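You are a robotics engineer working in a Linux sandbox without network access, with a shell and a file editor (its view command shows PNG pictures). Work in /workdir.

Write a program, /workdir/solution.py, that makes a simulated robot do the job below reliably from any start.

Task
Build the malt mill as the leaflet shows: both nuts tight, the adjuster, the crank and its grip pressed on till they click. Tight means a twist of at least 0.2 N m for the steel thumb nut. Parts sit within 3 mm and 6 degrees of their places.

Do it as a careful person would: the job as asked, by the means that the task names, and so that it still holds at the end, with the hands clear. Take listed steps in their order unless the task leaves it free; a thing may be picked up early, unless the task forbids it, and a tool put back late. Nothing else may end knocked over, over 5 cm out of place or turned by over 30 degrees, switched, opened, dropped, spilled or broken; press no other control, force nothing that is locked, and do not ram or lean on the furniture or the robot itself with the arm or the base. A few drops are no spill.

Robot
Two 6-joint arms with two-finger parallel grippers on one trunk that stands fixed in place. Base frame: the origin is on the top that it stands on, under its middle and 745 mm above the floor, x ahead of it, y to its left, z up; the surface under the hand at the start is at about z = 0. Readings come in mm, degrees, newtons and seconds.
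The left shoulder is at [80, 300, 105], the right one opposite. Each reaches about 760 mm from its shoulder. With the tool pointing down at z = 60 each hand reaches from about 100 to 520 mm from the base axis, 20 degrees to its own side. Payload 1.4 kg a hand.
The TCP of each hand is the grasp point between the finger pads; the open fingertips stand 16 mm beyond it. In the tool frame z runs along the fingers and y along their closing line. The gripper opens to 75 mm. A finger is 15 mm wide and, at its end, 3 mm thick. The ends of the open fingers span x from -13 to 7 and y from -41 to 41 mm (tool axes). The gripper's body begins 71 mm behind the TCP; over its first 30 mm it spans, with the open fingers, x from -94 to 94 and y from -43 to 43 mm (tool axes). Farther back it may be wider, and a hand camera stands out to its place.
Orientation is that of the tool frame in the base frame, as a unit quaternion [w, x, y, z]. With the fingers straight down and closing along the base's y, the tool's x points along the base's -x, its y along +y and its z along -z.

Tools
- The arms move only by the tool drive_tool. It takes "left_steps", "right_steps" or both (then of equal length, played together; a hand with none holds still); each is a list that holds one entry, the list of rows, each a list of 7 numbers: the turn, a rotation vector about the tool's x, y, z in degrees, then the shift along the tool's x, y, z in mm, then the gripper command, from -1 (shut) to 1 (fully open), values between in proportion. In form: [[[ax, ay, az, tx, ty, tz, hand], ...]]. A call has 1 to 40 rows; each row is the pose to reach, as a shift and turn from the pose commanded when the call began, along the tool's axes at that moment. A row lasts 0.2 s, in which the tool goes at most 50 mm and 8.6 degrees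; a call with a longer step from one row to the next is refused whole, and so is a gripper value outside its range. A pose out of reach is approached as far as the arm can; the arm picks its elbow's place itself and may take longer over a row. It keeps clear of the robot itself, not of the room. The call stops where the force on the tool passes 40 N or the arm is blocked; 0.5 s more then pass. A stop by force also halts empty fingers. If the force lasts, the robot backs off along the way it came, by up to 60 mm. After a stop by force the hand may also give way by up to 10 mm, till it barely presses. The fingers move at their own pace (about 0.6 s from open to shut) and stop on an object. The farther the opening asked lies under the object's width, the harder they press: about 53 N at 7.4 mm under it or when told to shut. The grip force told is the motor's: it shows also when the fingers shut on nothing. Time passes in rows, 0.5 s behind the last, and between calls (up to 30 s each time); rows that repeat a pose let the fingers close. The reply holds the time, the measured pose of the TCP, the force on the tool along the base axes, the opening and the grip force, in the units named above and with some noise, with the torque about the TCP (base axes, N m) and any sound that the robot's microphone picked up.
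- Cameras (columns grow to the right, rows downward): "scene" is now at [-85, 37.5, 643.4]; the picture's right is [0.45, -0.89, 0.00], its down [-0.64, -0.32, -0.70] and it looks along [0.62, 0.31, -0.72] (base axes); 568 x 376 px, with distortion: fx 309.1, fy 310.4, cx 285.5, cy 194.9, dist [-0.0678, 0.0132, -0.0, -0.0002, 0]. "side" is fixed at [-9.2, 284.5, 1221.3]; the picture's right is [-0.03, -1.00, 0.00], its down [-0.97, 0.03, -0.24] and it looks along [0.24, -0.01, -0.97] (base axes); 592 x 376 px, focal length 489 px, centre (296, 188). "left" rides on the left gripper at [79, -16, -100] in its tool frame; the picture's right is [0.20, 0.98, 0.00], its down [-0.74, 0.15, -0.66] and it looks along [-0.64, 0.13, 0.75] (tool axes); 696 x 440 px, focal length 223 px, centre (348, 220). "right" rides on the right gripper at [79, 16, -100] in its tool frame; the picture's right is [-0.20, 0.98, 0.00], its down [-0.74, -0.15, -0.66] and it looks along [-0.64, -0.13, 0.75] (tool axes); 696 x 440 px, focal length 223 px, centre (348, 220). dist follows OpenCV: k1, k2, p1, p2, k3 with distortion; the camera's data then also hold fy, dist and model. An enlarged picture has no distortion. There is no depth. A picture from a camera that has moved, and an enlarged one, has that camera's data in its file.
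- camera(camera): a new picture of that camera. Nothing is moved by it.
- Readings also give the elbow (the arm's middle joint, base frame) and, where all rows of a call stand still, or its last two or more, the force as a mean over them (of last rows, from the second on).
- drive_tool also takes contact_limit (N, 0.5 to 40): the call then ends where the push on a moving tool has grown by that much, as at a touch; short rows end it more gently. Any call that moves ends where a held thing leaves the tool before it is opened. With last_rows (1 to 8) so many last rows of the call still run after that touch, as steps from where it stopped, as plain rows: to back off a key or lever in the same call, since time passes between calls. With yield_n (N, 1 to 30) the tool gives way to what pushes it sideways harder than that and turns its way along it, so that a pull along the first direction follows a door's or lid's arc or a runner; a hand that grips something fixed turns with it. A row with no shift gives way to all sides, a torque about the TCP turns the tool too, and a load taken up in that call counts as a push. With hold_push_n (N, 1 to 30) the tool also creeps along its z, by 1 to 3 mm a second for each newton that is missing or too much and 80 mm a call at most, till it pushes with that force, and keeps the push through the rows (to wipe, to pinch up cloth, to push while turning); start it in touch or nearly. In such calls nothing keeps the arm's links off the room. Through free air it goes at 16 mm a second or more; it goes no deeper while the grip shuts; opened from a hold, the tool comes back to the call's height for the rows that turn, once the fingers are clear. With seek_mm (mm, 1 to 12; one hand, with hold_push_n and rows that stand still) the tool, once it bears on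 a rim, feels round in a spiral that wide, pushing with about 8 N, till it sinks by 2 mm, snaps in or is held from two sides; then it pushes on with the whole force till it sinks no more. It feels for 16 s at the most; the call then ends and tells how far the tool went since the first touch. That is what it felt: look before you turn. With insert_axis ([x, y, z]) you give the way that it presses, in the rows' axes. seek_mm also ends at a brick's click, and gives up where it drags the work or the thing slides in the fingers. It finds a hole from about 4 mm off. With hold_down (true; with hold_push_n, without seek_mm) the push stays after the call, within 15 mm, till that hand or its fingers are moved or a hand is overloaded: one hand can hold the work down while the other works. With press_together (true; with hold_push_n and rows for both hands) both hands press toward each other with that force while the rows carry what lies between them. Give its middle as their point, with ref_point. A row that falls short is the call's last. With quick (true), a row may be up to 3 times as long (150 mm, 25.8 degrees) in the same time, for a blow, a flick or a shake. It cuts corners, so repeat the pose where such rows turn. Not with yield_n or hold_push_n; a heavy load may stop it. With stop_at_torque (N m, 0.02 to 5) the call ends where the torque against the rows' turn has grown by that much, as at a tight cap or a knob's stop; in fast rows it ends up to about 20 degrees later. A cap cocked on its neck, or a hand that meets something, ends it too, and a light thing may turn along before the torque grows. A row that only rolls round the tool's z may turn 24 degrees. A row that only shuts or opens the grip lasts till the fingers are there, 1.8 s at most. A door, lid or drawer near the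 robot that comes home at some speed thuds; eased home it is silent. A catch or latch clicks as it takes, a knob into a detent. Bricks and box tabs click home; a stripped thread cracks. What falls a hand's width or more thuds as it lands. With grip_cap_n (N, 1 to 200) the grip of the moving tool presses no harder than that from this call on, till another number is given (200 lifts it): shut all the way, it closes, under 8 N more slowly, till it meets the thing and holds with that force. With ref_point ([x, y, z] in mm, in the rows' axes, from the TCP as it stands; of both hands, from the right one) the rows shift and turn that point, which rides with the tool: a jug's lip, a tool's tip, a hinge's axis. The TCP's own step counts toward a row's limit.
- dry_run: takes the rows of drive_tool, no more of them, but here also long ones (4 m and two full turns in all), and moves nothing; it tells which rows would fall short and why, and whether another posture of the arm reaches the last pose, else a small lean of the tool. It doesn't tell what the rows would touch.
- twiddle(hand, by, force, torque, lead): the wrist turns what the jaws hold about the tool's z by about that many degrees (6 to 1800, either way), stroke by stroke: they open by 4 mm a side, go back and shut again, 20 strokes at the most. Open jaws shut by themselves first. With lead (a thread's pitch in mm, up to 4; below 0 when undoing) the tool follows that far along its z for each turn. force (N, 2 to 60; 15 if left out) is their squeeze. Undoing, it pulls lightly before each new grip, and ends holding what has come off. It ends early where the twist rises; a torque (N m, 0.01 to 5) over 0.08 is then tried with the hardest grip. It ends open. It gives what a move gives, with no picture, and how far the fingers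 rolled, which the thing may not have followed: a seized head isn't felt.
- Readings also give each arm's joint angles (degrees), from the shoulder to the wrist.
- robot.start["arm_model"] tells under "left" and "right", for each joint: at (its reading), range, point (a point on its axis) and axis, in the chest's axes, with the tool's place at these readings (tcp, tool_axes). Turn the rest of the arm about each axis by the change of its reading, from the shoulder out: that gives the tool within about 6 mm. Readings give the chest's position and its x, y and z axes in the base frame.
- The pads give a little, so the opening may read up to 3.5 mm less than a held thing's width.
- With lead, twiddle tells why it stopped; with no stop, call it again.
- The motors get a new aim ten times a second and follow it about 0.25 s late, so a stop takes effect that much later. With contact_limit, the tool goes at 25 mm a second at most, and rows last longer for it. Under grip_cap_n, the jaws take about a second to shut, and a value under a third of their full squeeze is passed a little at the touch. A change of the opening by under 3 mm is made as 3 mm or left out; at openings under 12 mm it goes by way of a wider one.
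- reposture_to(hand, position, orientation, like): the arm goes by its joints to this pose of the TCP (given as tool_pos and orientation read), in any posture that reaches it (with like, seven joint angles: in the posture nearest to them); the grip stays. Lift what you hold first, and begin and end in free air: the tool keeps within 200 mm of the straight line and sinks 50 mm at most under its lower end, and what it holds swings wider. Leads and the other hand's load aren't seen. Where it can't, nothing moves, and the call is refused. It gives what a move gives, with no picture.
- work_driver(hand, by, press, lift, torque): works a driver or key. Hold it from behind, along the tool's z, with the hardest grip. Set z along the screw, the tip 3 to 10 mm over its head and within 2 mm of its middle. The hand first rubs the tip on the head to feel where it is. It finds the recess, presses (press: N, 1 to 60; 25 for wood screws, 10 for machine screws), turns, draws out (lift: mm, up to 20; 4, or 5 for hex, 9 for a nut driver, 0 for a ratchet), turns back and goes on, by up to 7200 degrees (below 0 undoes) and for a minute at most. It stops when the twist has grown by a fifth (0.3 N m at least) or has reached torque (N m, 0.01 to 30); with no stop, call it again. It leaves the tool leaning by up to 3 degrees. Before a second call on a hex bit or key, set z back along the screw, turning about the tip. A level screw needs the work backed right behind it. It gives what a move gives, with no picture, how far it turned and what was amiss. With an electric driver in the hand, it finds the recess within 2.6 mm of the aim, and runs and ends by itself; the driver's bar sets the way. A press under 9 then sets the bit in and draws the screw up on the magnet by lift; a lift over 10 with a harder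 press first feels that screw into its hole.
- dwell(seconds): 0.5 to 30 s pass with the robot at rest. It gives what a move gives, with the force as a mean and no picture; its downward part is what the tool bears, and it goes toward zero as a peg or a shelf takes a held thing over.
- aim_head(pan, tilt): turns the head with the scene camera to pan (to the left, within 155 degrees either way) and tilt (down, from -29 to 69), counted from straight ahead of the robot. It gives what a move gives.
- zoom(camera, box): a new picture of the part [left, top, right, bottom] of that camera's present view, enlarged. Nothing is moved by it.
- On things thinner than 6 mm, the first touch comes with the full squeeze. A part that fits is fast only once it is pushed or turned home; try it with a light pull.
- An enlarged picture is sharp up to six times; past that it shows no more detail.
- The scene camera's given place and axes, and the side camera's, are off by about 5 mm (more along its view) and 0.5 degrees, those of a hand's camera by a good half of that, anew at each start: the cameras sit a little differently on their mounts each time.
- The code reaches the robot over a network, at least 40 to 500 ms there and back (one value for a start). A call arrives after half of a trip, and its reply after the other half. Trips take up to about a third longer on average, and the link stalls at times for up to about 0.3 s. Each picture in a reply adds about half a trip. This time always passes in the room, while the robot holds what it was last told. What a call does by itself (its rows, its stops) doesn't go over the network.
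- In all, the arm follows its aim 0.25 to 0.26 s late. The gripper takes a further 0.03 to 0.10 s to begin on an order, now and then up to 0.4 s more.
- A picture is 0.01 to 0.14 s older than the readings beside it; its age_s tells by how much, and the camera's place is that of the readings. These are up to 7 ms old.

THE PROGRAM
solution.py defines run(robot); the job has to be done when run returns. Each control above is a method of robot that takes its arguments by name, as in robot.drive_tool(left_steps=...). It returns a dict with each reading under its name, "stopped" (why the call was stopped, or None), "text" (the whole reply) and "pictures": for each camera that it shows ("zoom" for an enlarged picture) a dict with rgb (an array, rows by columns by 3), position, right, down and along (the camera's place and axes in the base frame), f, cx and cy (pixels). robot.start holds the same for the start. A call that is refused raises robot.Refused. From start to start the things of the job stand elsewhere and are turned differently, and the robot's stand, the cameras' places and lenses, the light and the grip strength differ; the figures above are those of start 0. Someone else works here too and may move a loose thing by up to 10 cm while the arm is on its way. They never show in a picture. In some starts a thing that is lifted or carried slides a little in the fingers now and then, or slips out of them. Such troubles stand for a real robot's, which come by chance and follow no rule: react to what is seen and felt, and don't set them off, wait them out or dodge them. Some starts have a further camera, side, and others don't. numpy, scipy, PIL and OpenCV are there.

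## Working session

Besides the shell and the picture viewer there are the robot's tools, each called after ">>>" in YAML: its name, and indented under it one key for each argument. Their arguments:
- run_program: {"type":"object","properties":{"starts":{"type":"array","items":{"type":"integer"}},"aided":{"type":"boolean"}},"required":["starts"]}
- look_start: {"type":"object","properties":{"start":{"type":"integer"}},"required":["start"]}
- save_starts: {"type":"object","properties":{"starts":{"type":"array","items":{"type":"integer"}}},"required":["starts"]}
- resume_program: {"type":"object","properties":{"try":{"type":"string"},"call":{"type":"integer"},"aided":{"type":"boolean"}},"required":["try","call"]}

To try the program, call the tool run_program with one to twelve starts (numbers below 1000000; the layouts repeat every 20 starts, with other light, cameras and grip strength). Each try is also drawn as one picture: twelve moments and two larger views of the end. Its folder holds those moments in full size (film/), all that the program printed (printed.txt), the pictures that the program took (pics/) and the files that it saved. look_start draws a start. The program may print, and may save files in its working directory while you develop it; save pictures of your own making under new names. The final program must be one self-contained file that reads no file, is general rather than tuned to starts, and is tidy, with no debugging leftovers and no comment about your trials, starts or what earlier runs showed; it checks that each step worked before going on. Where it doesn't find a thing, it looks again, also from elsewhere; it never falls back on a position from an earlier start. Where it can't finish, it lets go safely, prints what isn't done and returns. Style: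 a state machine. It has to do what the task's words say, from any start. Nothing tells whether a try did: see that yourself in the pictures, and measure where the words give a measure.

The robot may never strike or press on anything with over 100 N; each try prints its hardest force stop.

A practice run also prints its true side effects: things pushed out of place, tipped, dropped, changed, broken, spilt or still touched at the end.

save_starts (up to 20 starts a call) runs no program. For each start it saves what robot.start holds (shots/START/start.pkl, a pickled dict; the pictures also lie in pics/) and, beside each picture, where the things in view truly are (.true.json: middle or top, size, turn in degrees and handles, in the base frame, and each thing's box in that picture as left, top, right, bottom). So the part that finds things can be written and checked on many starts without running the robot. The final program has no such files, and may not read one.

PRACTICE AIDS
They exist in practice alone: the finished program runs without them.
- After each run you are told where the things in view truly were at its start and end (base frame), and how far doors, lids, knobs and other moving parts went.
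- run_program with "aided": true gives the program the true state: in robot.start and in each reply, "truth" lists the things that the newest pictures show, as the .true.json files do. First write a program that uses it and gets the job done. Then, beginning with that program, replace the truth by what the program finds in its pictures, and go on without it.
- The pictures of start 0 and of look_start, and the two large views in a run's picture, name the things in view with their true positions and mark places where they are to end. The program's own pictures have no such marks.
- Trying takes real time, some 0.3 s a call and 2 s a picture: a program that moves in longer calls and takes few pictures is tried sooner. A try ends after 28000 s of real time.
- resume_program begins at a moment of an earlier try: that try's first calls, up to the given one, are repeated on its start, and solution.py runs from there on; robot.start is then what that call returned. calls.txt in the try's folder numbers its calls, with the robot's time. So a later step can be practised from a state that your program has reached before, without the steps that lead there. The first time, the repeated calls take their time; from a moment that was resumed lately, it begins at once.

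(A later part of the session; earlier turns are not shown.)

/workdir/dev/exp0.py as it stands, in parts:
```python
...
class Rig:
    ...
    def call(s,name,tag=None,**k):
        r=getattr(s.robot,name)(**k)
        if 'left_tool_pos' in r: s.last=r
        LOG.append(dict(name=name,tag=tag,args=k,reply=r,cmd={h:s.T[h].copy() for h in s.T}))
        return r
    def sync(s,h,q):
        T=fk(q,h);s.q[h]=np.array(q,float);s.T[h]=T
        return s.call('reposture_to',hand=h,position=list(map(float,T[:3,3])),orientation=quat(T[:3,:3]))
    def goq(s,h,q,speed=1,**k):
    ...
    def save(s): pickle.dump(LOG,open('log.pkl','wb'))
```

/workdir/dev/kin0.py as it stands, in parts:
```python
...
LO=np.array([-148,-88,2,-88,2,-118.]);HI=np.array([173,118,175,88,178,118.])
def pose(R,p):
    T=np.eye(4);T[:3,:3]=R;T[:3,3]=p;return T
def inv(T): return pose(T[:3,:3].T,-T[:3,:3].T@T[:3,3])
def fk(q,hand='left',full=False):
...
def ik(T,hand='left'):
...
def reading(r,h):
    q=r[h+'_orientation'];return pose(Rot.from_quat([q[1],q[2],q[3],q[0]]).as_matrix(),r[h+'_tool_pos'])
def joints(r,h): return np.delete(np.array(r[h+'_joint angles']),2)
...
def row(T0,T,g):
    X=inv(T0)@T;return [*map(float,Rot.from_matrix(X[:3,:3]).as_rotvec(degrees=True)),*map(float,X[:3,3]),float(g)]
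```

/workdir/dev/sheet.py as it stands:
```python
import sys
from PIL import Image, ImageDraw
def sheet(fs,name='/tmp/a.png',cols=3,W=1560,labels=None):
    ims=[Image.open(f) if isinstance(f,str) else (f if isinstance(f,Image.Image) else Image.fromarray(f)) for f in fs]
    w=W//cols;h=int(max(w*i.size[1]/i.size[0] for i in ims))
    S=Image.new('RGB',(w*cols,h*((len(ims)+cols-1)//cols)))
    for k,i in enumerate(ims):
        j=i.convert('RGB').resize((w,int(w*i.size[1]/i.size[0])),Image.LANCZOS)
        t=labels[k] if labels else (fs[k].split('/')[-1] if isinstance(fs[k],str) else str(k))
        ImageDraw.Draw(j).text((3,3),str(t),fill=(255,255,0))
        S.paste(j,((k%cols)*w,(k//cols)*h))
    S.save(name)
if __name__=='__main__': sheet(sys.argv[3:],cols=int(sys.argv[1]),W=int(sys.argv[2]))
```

View /tmp/a.png

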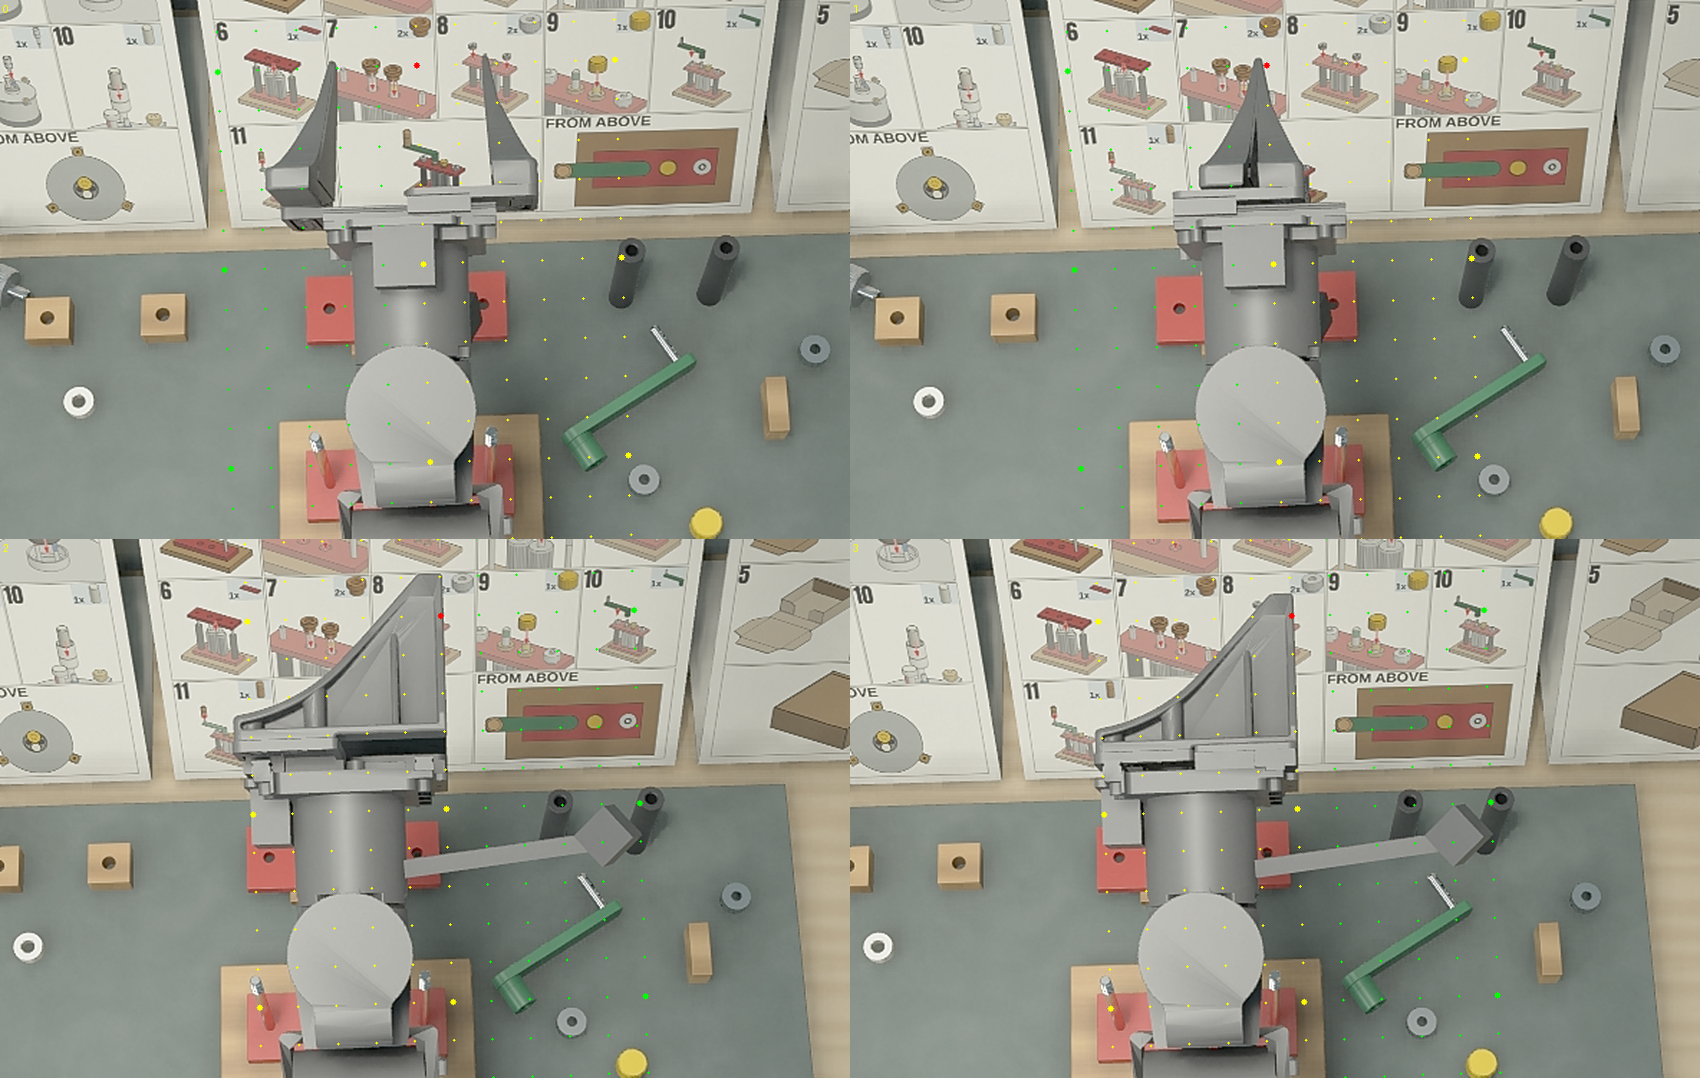

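```bash
cd /workdir
cat > dev/sfm.py <<'E'
exec(open('/workdir/dev/kin0.py').read())
import pickle,cv2,sys
from scipy.sparse import lil_matrix,csr_matrix
import scipy.sparse as sp, scipy.sparse.linalg as spl
run=sys.argv[1]
L=pickle.load(open(run+'/log.pkl','rb'))
V=[];last=None
for e in L:
    if 'left_tool_pos' in e['reply']: last=e['reply']
    if e['tag']=='cal':
        k=e['reply']['pictures']['left'];V.append(dict(k=k,T=reading(last,'left'),q=joints(last,'left'),cmd=e['cmd']['left']))
G=np.array([cv2.cvtColor(v['k']['rgb'],cv2.COLOR_RGB2GRAY) for v in V])
mask=np.full(G[0].shape,255,'u1');cv2.fillPoly(mask,[np.array([(130,280),(275,185),(300,190),(285,320),(400,310),(385,190),(420,190),(540,330),(500,440),(170,440)])],0)
sift=cv2.SIFT_create(1500,contrastThreshold=.03)
for v,g in zip(V,G):
    kp,d=sift.detectAndCompute(g,mask);v['u']=np.array([k.pt for k in kp])-.25;v['d']=d
    k=v['k'];v['C']=pose(Rot.from_matrix(np.c_[k['right'],k['down'],k['along']]).as_matrix(),k['position'])
f=223.1;c0=np.array([347.5,219.5]);K=np.array([[f,0,c0[0]],[0,f,c0[1]],[0,0,1]])
par={}
def find(a):
    while par.setdefault(a,a)!=a: par[a]=par[par[a]];a=par[a]
    return a
for i in range(len(V)):
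    for j in range(i):
        a,b=V[i],V[j]
        if a['C'][:3,2]@b['C'][:3,2]<.6: continue
        d=(a['d']**2).sum(1)[:,None]+(b['d']**2).sum(1)[None]-2*a['d']@b['d'].T
        o=np.argpartition(d,1,axis=1)[:,:2];r=np.arange(len(d));ok=d[r,o[:,0]]<.5*d[r,o[:,1]]
        m=np.c_[r[ok],o[ok,0]]
        if len(m)<25: continue
        E,inl=cv2.findEssentialMat(a['u'][m[:,0]],b['u'][m[:,1]],K,cv2.RANSAC,.999,.6)
        if inl is None or inl.sum()<20: continue
        for x,y in m[inl[:,0]>0]: par[find((i,x))]=find((j,y))
tr={}
for a in list(par): tr.setdefault(find(a),[]).append(a)
X=[];obs=[]
for t in tr.values():
    ids=[i for i,_ in t];t=[x for x in t if ids.count(x[0])==1]
    if len(t)<4: continue
    A=np.zeros((3,3));B=np.zeros(3)
    for i,x in t:
        d=V[i]['C'][:3,:3]@[*((V[i]['u'][x]-c0)/f),1];d/=np.linalg.norm(d);M=np.eye(3)-np.outer(d,d);A+=M;B+=M@V[i]['C'][:3,3]
    if np.linalg.eigvalsh(A)[0]<.05: continue
    p=np.linalg.solve(A,B)
    if any((inv(V[i]['C'])@[*p,1])[2]<80 for i,_ in t): continue
    obs+=[(i,len(X),*V[i]['u'][x]) for i,x in t];X.append(p)
X=np.array(X);obs=np.array(obs);ci=obs[:,0].astype(int);pi=obs[:,1].astype(int);C=np.array([v['C'] for v in V]);C0=C.copy();nc=len(C)
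print(len(X),len(obs),np.bincount(ci).min())
for it,s in enumerate([20,20,10,10,5,5,3,2,1,1,.7,.5,.5,.5,.4,.4,.4,.4,.4,.4]):
    p=np.einsum('nji,nj->ni',C[ci,:3,:3],X[pi]-C[ci,:3,3]);p[:,2]=np.maximum(p[:,2],30);r=p[:,:2]/p[:,2:]*f+c0-obs[:,2:]
    e=np.linalg.norm(r,axis=1);w=1/(1+(e/s)**2)
    Jp=np.zeros((len(p),2,3));Jp[:,0,0]=Jp[:,1,1]=f/p[:,2];Jp[:,:,2]=-f*p[:,:2]/p[:,2:]**2
    S=np.zeros((len(p),3,3));S[:,0,1]=-p[:,2];S[:,0,2]=p[:,1];S[:,1,2]=-p[:,0];S-=S.transpose(0,2,1)
    Jc=np.concatenate([Jp@S,-Jp],2)*w[:,None,None];JX=(Jp@C[ci,:3,:3].transpose(0,2,1))*w[:,None,None]
    rows=np.arange(2*len(p)).reshape(-1,2,1)
    A=csr_matrix((Jc.ravel(),(np.broadcast_to(rows,Jc.shape).ravel(),np.broadcast_to(6*ci[:,None,None]+np.arange(6),Jc.shape).ravel())),shape=(2*len(p),6*nc))
    B=csr_matrix((JX.ravel(),(np.broadcast_to(rows,JX.shape).ravel(),np.broadcast_to(3*pi[:,None,None]+np.arange(3),JX.shape).ravel())),shape=(2*len(p),3*len(X)))
    rw=(r*w[:,None]).ravel()
    Hp=np.zeros((len(X),3,3));np.add.at(Hp,pi,JX.transpose(0,2,1)@JX);Hi=sp.bsr_matrix((np.linalg.inv(Hp+1e-5*np.eye(3)),np.arange(len(X)),np.arange(len(X)+1))).tocsr()
    Wm=A.T@B;pw=np.tile([1,1,1,1e-4,1e-4,1e-4],nc)
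    d0=np.concatenate([np.r_[Rot.from_matrix(c[:3,:3].T@a[:3,:3]).as_rotvec(),c[:3,:3].T@(a[:3,3]-c[:3,3])] for c,a in zip(C,C0)])
    dc=np.linalg.solve((A.T@A-Wm@Hi@Wm.T).toarray()+np.diag(pw),-(A.T@rw)+Wm@(Hi@(B.T@rw))+pw*d0)
    X+=(Hi@(-(B.T@rw)-Wm.T@dc)).reshape(-1,3)
    for i in range(nc): C[i]=C[i]@pose(Rot.from_rotvec(dc[6*i:6*i+3]).as_matrix(),dc[6*i+3:6*i+6])
print('median px',np.median(e),(e<1).mean())
good=np.bincount(ci,e<1)
pickle.dump(dict(C=C,C0=C0,X=X,good=good,q=np.array([v['q'] for v in V]),T=np.array([v['T'] for v in V]),cmd=np.array([v['cmd'] for v in V])),open(run+'/sfm.pkl','wb'))
print(good.astype(int))
E
time python3 dev/sfm.py runs/007_start0 & python3 dev/sfm.py runs/007_start24; wait
```

```text
1966 20956 121
median px 0.22822028965435204 0.833699179232678
[274 213 239 316 101 140 137 334 286  82 131 129 227 277 284 312 211 206
 209 356 361 285 181 233 300 292 312 153 371 288 383 106 100 224 303 265
 237 275 318 125 127 146 265 279 251 236 311 222 186 250 205 324 355 352
 309 353 312 343 187 217 295 311 306 203 284 257 343 188 272 206]
2112 22045 135
median px 0.2383870646657446 0.829938761623951
[273 221 237 308 114 180 157 372 357 106 144 132 247 327 300 333 242 222
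 197 366 363 298 216 222 298 283 369 149 355 297 384 131 117 227 273 240
 241 261 329 167 150 150 252 296 260 281 319 271 199 218 183 348 366 334
 320 352 378 360 193 224 310 332 310 246 276 269 333 224 301 186]
real	2m11.358s
user	2m19.568s
sys	0m0.933s
```

```bash
cd /workdir; cat > dev/errm.py <<'E'
exec(open('/workdir/dev/kin0.py').read())
import pickle,sys
from scipy.optimize import least_squares
np.set_printoptions(precision=2,suppress=True,linewidth=170)
def se(x): return pose(Rot.from_rotvec(x[:3],degrees=True).as_matrix(),x[3:6])
def tw(T): return np.r_[Rot.from_matrix(T[:3,:3]).as_rotvec(degrees=True),T[:3,3]]
def pot(q):
    T,S,E,J,W=fk(q,full=True)
    return 9.81e-3*(1.2*(S[2]+E[2])/2+1.0*(E[2]+J[2])/2+.45*(J[2]+W[2])/2+.4*W[2]+.7*(T@[-44,0,-100,1])[2])
def grav(q): return np.array([-(pot(q+1e-3*e)-pot(q-1e-3*e))/2e-3/D for e in np.eye(6)])
def load(run):
    d=pickle.load(open(run+'/sfm.pkl','rb'));d['Tc']=inv(d['T'][0])@d['C0'][0]
    d['qr']=np.array([ik(T) for T in d['T']]);d['qc']=np.array([ik(T) for T in d['cmd']]);d['tau']=np.array([grav(q) for q in d['qr']])
    return d
def fit(d,feats,show=True):
    F=feats(d) # list of (joint, column)
    def res(x):
        S=se(x[:6]);out=[];dq=np.zeros_like(d['qr'])
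        for (j,c),a in zip(F,x[13:]): dq[:,j]+=a*c
        for q,C in zip(d['qr']+dq,d['C']):
            C=C.copy();C[:3,3]=(C[:3,3]-[400,300,200])*(1+x[12]/100)+[400,300,200]
            out.append(tw(inv(fk(q)@d['Tc']@se(x[6:12]))@S@C)*[4,4,4,1,1,1])
        return np.r_[np.ravel(out),x[13:]*.01,x[6:12]*.01]
    s=least_squares(res,np.zeros(13+len(F)));r=s.fun[:6*len(d['C'])].reshape(-1,6)/[4,4,4,1,1,1]
    if show: print(' rms',r.std(0),'\n world',s.x[:6],'cam',s.x[6:13],'\n par',s.x[13:])
    return s.x,r
if __name__=='__main__':
  for run in sys.argv[1:]:
    d=load(run);n=len(d['qr']);one=np.ones(n)
    print(run,np.abs(d['qr']-d['q']).max(0),d['tau'].mean(0),d['tau'].std(0))
    print('none');fit(d,lambda d:[])
    off=[(j,one) for j in range(1,5)]
    print('off');fit(d,lambda d:off)
    sag=[(j,d['tau'][:,j]) for j in range(1,5)]
    print('off+sag');fit(d,lambda d:off+sag)
    mv=np.sign(np.diff(d['qc'],axis=0,prepend=d['qc'][:1]))
    print('off+sag+dir');fit(d,lambda d:off+sag+[(j,mv[:,j]) for j in range(6)])
    print('off+sag+lin');fit(d,lambda d:off+sag+[(j,(d['qr'][:,j]-d['qr'][:,j].mean())/57) for j in range(6)])
    print('off+sag+sign');fit(d,lambda d:off+sag+[(j,np.tanh(d['tau'][:,j]/.05)) for j in (1,4)])
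E
python3 dev/errm.py runs/007_start0 runs/007_start24
```

```text
runs/007_start0 [0.13 0.13 0.22 0.28 0.16 0.4 ] [0.   4.2  5.13 0.74 0.05 0.  ] [0.   1.7  0.46 0.3  0.21 0.  ]
none
 rms [0.63 0.48 0.65 2.8  1.37 2.21] 
 world [-0.84  0.33  0.86  6.52 -7.69  5.25] cam [-0.08  1.1  -1.62 -3.99  4.27  6.58 -0.9 ] 
 par []
off
 rms [0.13 0.11 0.12 0.56 0.61 0.52] 
 world [-0.74 -1.7   1.12 29.82 -8.18 -6.54] cam [-0.16  1.23 -1.77 -4.03  1.51  5.25  1.19] 
 par [ 0.69 -0.76 -2.41  0.26]
off+sag
 rms [0.09 0.09 0.08 0.52 0.55 0.45] 
 world [-0.71 -1.5   1.11 29.17 -7.94 -8.21] cam [-0.03  1.23 -1.74 -3.94  1.14  5.08  1.5 ] 
 par [ 0.52 -0.46 -2.8   0.28  0.04  0.01  0.28  0.82]
off+sag+dir
 rms [0.08 0.08 0.06 0.51 0.5  0.35] 
 world [-0.71 -1.48  1.13 29.58 -7.98 -8.35] cam [-0.02  1.23 -1.74 -3.98  1.06  5.1   1.53] 
 par [ 0.6  -0.49 -2.85  0.3   0.03  0.02  0.31  0.85 -0.08  0.01  0.01  0.01 -0.01 -0.01]
off+sag+lin
 rms [0.08 0.09 0.08 0.52 0.55 0.45] 
 world [-0.71 -1.5   1.11 28.96 -7.94 -7.83] cam [-0.03  1.23 -1.74 -3.95  1.27  5.08  1.4 ] 
 par [ 0.55 -0.59 -2.73  0.28  0.03  0.04  0.22  0.92 -0.04  0.   -0.08 -0.06  0.02  0.  ]
off+sag+sign
 rms [0.08 0.09 0.08 0.52 0.55 0.44] 
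 world [-0.71 -1.52  1.11 29.23 -7.97 -8.14] cam [-0.03  1.23 -1.74 -3.95  1.14  5.07  1.49] 
 par [ 0.25 -0.47 -2.8   0.27  0.04  0.01  0.28  0.42  0.25  0.11]
runs/007_start24 [0.12 0.18 0.22 0.29 0.19 0.18] [0.   4.2  5.13 0.74 0.05 0.  ] [0.   1.7  0.45 0.3  0.21 0.  ]
none
 rms [0.46 0.36 0.51 1.86 1.35 1.68] 
 world [-0.16  0.09  0.36  1.05 -2.58  1.41] cam [-0.4   0.67 -0.83 -1.03 -2.21 -2.55  0.83] 
 par []
off
 rms [0.14 0.12 0.12 0.62 0.65 0.53] 
 world [-0.75  1.24 -0.11 -7.12 -4.29  7.89] cam [-0.44  0.59 -0.82 -1.14 -2.39 -1.61  0.99] 
 par [ 0.72 -0.45  1.15 -1.  ]
off+sag
 rms [0.09 0.08 0.08 0.59 0.57 0.41] 
 world [-0.73  1.5  -0.13 -8.07 -4.04  6.3 ] cam [-0.29  0.59 -0.79 -1.04 -2.78 -1.89  1.33] 
 par [ 0.54 -0.08  0.75 -0.98  0.04  0.01  0.28  1.04]
off+sag+dir
 rms [0.07 0.07 0.05 0.51 0.42 0.3 ] 
 world [-0.72  1.53 -0.09 -7.59 -4.13  6.14] cam [-0.27  0.59 -0.8  -1.08 -2.86 -1.86  1.35] 
 par [ 0.63 -0.09  0.7  -0.96  0.04  0.01  0.3   1.08 -0.11  0.    0.01  0.   -0.01 -0.01]
off+sag+lin
 rms [0.09 0.08 0.08 0.57 0.56 0.4 ] 
 world [-0.72  1.47 -0.13 -9.1  -4.01  8.42] cam [-0.29  0.59 -0.79 -1.06 -2.21 -1.71  0.89] 
 par [ 1.16 -1.62  1.23 -0.97 -0.12  0.25  0.08  1.03 -0.03  1.   -0.3  -0.16 -0.01 -0.02]
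off+sag+sign
 rms [0.08 0.08 0.08 0.59 0.57 0.4 ] 
 world [-0.73  1.48 -0.13 -8.01 -4.07  6.33] cam [-0.28  0.59 -0.79 -1.04 -2.78 -1.89  1.32] 
 par [ 0.27 -0.1   0.76 -0.98  0.04  0.01  0.29  0.72  0.27  0.08]
```

```bash
cd /workdir
cat > dev/trk.py <<'E'
import sys;sys.path.insert(0,'dev')
from errm import *
for run in ('runs/007_start0','runs/007_start24'):
    d=load(run);e=(d['qr']-d['qc'])[1:];m=np.diff(d['qc'],axis=0)
    for j in range(6):
        s=''
        for lo,hi in((-400,-20),(-20,-6),(-6,-2),(-2,0),(0,2),(2,6),(6,20),(20,400)):
            k=(m[:,j]>lo)&(m[:,j]<=hi);s+=' %5.2f(%.2f)'%(e[k,j].mean(),e[k,j].std()) if k.any() else ' '*12
        print(j+1,s,'tau corr %.2f'%np.corrcoef(e[:,j],d['tau'][1:,j]+1e-9*m[:,j])[0,1])
E
python3 dev/trk.py
```

```text
1   0.08(0.34)  0.03(0.19) -0.03(0.31)  0.20(0.17) -0.07(0.18) -0.04(0.27) -0.12(0.23) -0.16(0.33) tau corr -0.19
2  -0.00(0.09)  0.03(0.24)  0.18(0.19)  0.08(0.47) -0.10(0.20) -0.10(0.25) -0.00(0.25)  0.07(0.31) tau corr 0.06
3  -0.10(0.56) -0.13(0.52) -0.00(0.43)  0.15(0.54)  0.17(0.56) -0.21(0.37) -0.01(0.48) -0.13(0.30) tau corr -0.05
4   0.31(0.45)  0.25(0.31)  0.12(0.52) -0.17(0.21) -0.17(0.32) -0.06(0.47) -0.40(0.67) -0.13(0.25) tau corr 0.23
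5   0.22(0.27)  0.32(0.14)  0.26(0.21)  0.27(0.28) -0.27(0.24) -0.14(0.24) -0.31(0.22) -0.22(0.15) tau corr 0.24
6   0.17(0.40) -0.30(0.00)  0.38(0.34) -0.02(0.20) -0.17(0.15) -0.15(0.49) -0.16(0.60) -0.18(0.42) tau corr -0.21
1   0.20(0.19)  0.14(0.10)  0.12(0.14)  0.17(0.20)  0.00(0.19)  0.00(0.15) -0.10(0.11) -0.11(0.12) tau corr -0.53
2   0.13(0.13)  0.25(0.27)  0.22(0.26)  0.03(0.12) -0.14(0.30) -0.20(0.22)  0.02(0.21)  0.01(0.08) tau corr -0.01
3  -0.28(0.18)  0.07(0.30)  0.03(0.36) -0.07(0.33)  0.51(0.95) -0.08(0.25) -0.22(0.27) -0.14(0.22) tau corr -0.37
4   0.52(0.39)  0.32(0.23)  0.17(0.33)  0.09(0.29) -0.29(0.10) -0.21(0.47) -0.17(0.28)  0.13(0.20) tau corr 0.09
5   0.25(0.25)  0.25(0.16)  0.30(0.26)  0.23(0.12)  0.01(0.26)  0.02(0.14) -0.22(0.09) -0.12(0.17) tau corr 0.19
6   0.36(0.27)  0.36(0.00)  0.49(0.20)  0.32(0.13)  0.07(0.15) -0.12(0.18) -0.07(0.12) -0.27(0.25) tau corr -0.56
```

```bash
cd /workdir; cat > dev/cal0.py <<'E'
import sys;sys.path.insert(0,'/workdir/dev')
from errm import *
SAG=np.array([0,.04,.01,.29,.95,0])
for run in ('runs/007_start0','runs/007_start24'):
    d=load(run);d['qr']=d['qr']+SAG*d['tau']-.1*np.sign(np.diff(d['qc'],axis=0,prepend=d['qc'][:1]))*[1,0,0,0,0,0]
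    x,r=fit(d,lambda d:[(j,np.ones(70)) for j in range(1,5)])
    pickle.dump(dict(off=np.r_[0,x[13:],0],Tc=d['Tc']@se(x[6:12]),Tc0=d['Tc']),open(run+'/cal.pkl','wb'))
print(d['Tc'])
E
python3 dev/cal0.py
cat > dev/e3.py <<'E'
import sys;sys.path.insert(0,'/workdir/dev')
from errm import grav
from e2 import *
import e2;e2.__dict__.update(globals())
CAL=pickle.load(open('/workdir/runs/007_start0/cal.pkl','rb'));SAG=np.array([0,.04,.01,.29,.95,0])
def cam(q): return fk(q+CAL['off']+SAG*grav(q))@CAL['Tc']
def safe2(q):
    if np.any(q<LO+3) or np.any(q>HI-3): return False
    T=fk(q)
    for p,r in (([0,0,0],45),([79,-16,-100],25),([-44,0,-85],85)):
        x=(T@[*p,1])[:3]
        if x[2]-r<165 or x[0]+r>560 or x[1]-r<-120 or np.hypot(x[0]+30,x[1])<r+120 or np.hypot(x[0]-60,x[1]-300)<r+80: return False
    return q[1]>-35 and q[2]<125
def run(robot):
    g=Rig(robot);rng=np.random.default_rng(1);home=np.array([0,-5,75,75,90,0.])
    g.sync('left',g.q['left']+[0,-12,-5,-4,0,0]);g.goq('left',home)
    Q=[q for q in rng.uniform([-75,-30,20,0,10,-115],[45,70,120,86,170,115],(40000,6)) if safe2(q)]
    C=np.array([fk(q)@CAL['Tc'] for q in Q])
    T=dict(long=([510,682,28],80),short=([441,705,66],80),bush=([223,427,20],20),bushflip=([282,721,8],20),ring=([394,576,17],20),nut=([315,142,20],20),adj=([280,96,20],20),
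      tube=([470,150,60],55),plate=([460,320,27],70),crank=([385,152,23],65),grip=([210,152,23],36),base=([305,320,40],85),rod=([305,378,130],25),blocks=([470,560,25],55),rest=([365,40,25],35))
    for name,(P,half) in T.items():
        p=np.einsum('nji,nj->ni',C[:,:3,:3],P-C[:,:3,3]);dist=np.linalg.norm(p,axis=1);v=(P-C[:,:3,3])/dist[:,None]
        ok=(p[:,2]>0)&((p[:,1]+half)/p[:,2]<-.18)&((p[:,1]-half)/p[:,2]>-.8)&(abs(p[:,0])/p[:,2]<.35)
        for cost in (dist/400+2*np.hypot(v[:,0],v[:,1]),dist/400-2*v[:,2]):
            for i in np.argsort(cost+100*~ok):
                if all(safe2(home+(Q[i]-home)*t) for t in np.linspace(0,1,15)): break
            if not all(safe2(g.q['left']+(Q[i]-g.q['left'])*t) for t in np.linspace(0,1,15)): g.goq('left',home)
            g.goq('left',Q[i]);r=g.call('dwell',seconds=.5)
            c=cam(ik(reading(r,'left')));p1=inv(c)@[*P,1];u=348+223.1*p1[0]/p1[2];w=220+223.1*p1[1]/p1[2];a=max(37,223*half/p1[2]*1.1)
            u=np.clip(u,1.58*a,696-1.58*a);w=np.clip(w,a,440-a)
            g.call('zoom',tag=name,camera='left',box=[int(u-1.58*a),int(w-a),int(u+1.58*a),int(w+a)])
    # fine positioning test
    g.goq('left',home);np.set_printoptions(precision=2,suppress=True)
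    for trial in range(4):
        q=np.array([0,10,75,70,90,0.])+rng.uniform(-8,8,6);Tt=fk(q);g.goq('left',q);out=[]
        for it in range(7):
            Tr=reading(g.last,'left');out.append(np.linalg.norm(Tr[:3,3]-Tt[:3,3]))
            qc=g.q['left']+(q-ik(Tr))*(1 if trial<2 else .7);T1=fk(qc);rows=[row(g.T['left'],T1,1)];g.T['left']=T1;g.q['left']=qc
            g.call('drive_tool',left_steps=[rows])
        print(np.array(out),qc-q,q-ik(reading(g.last,'left')))
    g.save()
E
cat dev/kin0.py dev/exp0.py dev/e3.py | sed '/from e2 import/d;/import e2/d' > solution.py
```

```text
 rms [0.08 0.08 0.07 0.51 0.5  0.37] 
 world [-0.71 -1.46  1.14 29.49 -8.   -8.42] cam [-0.01  1.23 -1.75 -3.98  1.07  5.09  1.52] 
 par [ 0.57 -0.41 -2.85  0.3 ]
 rms [0.07 0.07 0.05 0.52 0.43 0.3 ] 
 world [-0.73  1.5  -0.09 -7.51 -4.15  6.19] cam [-0.29  0.59 -0.8  -1.08 -2.82 -1.84  1.32] 
 par [ 0.6  -0.1   0.71 -0.97]
[[   0.2    -0.74   -0.64   77.9 ]
 [   0.98    0.15    0.13  -16.67]
 [  -0.     -0.66    0.76 -100.46]
 [   0.      0.      0.      1.  ]]
```

>>> run_program:
  starts: [0]

```text
start 0: the program ran to its end; ended at 225 s after 139 calls; force stops 0; side effects: none; picture: runs/008_start0/film.png
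truly, at the start (base frame, mm): bronze bush middle [223.0, 427.0, 20.0], turned -158.0 degrees; bronze bush middle [282.0, 721.0, 8.0], turned 109.0 degrees; bronze bush middle [157.0, 257.0, 8.0], turned -17.0 degrees; bronze bush middle [346.0, 723.0, 8.0], turned 170.0 degrees; long drive roller middle [510.0, 682.0, 28.0], turned 155.0 degrees; short idler roller middle [441.0, 705.0, 66.0], turned -70.0 degrees; white thrust ring middle [212.0, 591.0, 17.0], turned -49.0 degrees; black spacer tube middle [470.0, 150.0, 59.0], turned -90.0 degrees; white thrust ring middle [394.0, 576.0, 17.0], turned -33.0 degrees; black spacer tube middle [470.0, 80.0, 59.0], turned -90.0 degrees; red end plate middle [460.0, 320.0, 27.0], turned -90.0 degrees; steel thumb nut middle [315.0, 142.0, 20.0], turned -142.0 degrees; steel thumb nut middle [416.0, 3.0, 20.0], turned 116.0 degrees; yellow gap adjuster middle [280.0, 96.0, 20.0], turned -120.0 degrees; green crank middle [385.0, 152.0, 23.0], turned 121.0 degrees; wooden crank grip middle [210.0, 152.0, 23.0], turned -42.0 degrees
truly, at the end (base frame, mm): bronze bush middle [223.0, 427.0, 20.0], turned -158.0 degrees; bronze bush middle [282.0, 721.0, 8.0], turned 109.0 degrees; bronze bush middle [157.0, 257.0, 8.0], turned -17.0 degrees; bronze bush middle [346.0, 723.0, 8.0], turned 170.0 degrees; long drive roller middle [510.0, 682.0, 28.0], turned 155.0 degrees; short idler roller middle [441.0, 705.0, 66.0], turned -70.0 degrees; white thrust ring middle [212.0, 591.0, 17.0], turned -49.0 degrees; black spacer tube middle [470.0, 150.0, 59.0], turned -90.0 degrees; white thrust ring middle [394.0, 576.0, 17.0], turned -33.0 degrees; black spacer tube middle [470.0, 80.0, 59.0], turned -90.0 degrees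; red end plate middle [460.0, 320.0, 27.0], turned -90.0 degrees; steel thumb nut middle [315.0, 142.0, 20.0], turned -142.0 degrees; steel thumb nut middle [416.0, 3.0, 20.0], turned 116.0 degrees; yellow gap adjuster middle [280.0, 96.0, 20.0], turned -120.0 degrees; green crank middle [385.0, 152.0, 23.0], turned 121.0 degrees; wooden crank grip middle [210.0, 152.0, 23.0], turned -42.0 degrees
[4.79 2.9  1.75 1.29 1.78 1.38 0.47] [ 0.37 -0.29  0.17 -0.01  0.33  0.26] [-0.24 -0.04  0.03 -0.14 -0.37 -0.1 ]
[3.69 2.15 1.03 0.7  0.6  1.12 0.93] [-0.11 -0.03 -0.01 -0.01 -0.22 -0.18] [ 0.09 -0.04 -0.17  0.05  0.21  0.35]
[2.31 0.98 1.65 1.75 1.69 0.81 0.44] [ 0.18 -0.1  -0.01 -0.04  0.24  0.24] [-0.09 -0.21  0.23 -0.2  -0.04  0.17]
[3.22 0.3  1.44 1.14 0.98 1.08 0.71] [ 0.02 -0.01  0.05  0.06 -0.04  0.04] [ 0.   -0.15  0.3  -0.18 -0.04  0.23]
```

```bash
cd /workdir; python3 dev/sheet.py 3 1800 $(ls runs/008_start0/pics/*zoom.png | head -15); cp /tmp/a.png /tmp/b.png; python3 dev/sheet.py 3 1800 $(ls runs/008_start0/pics/*zoom.png | tail -15)
```

```text
(no output)
```

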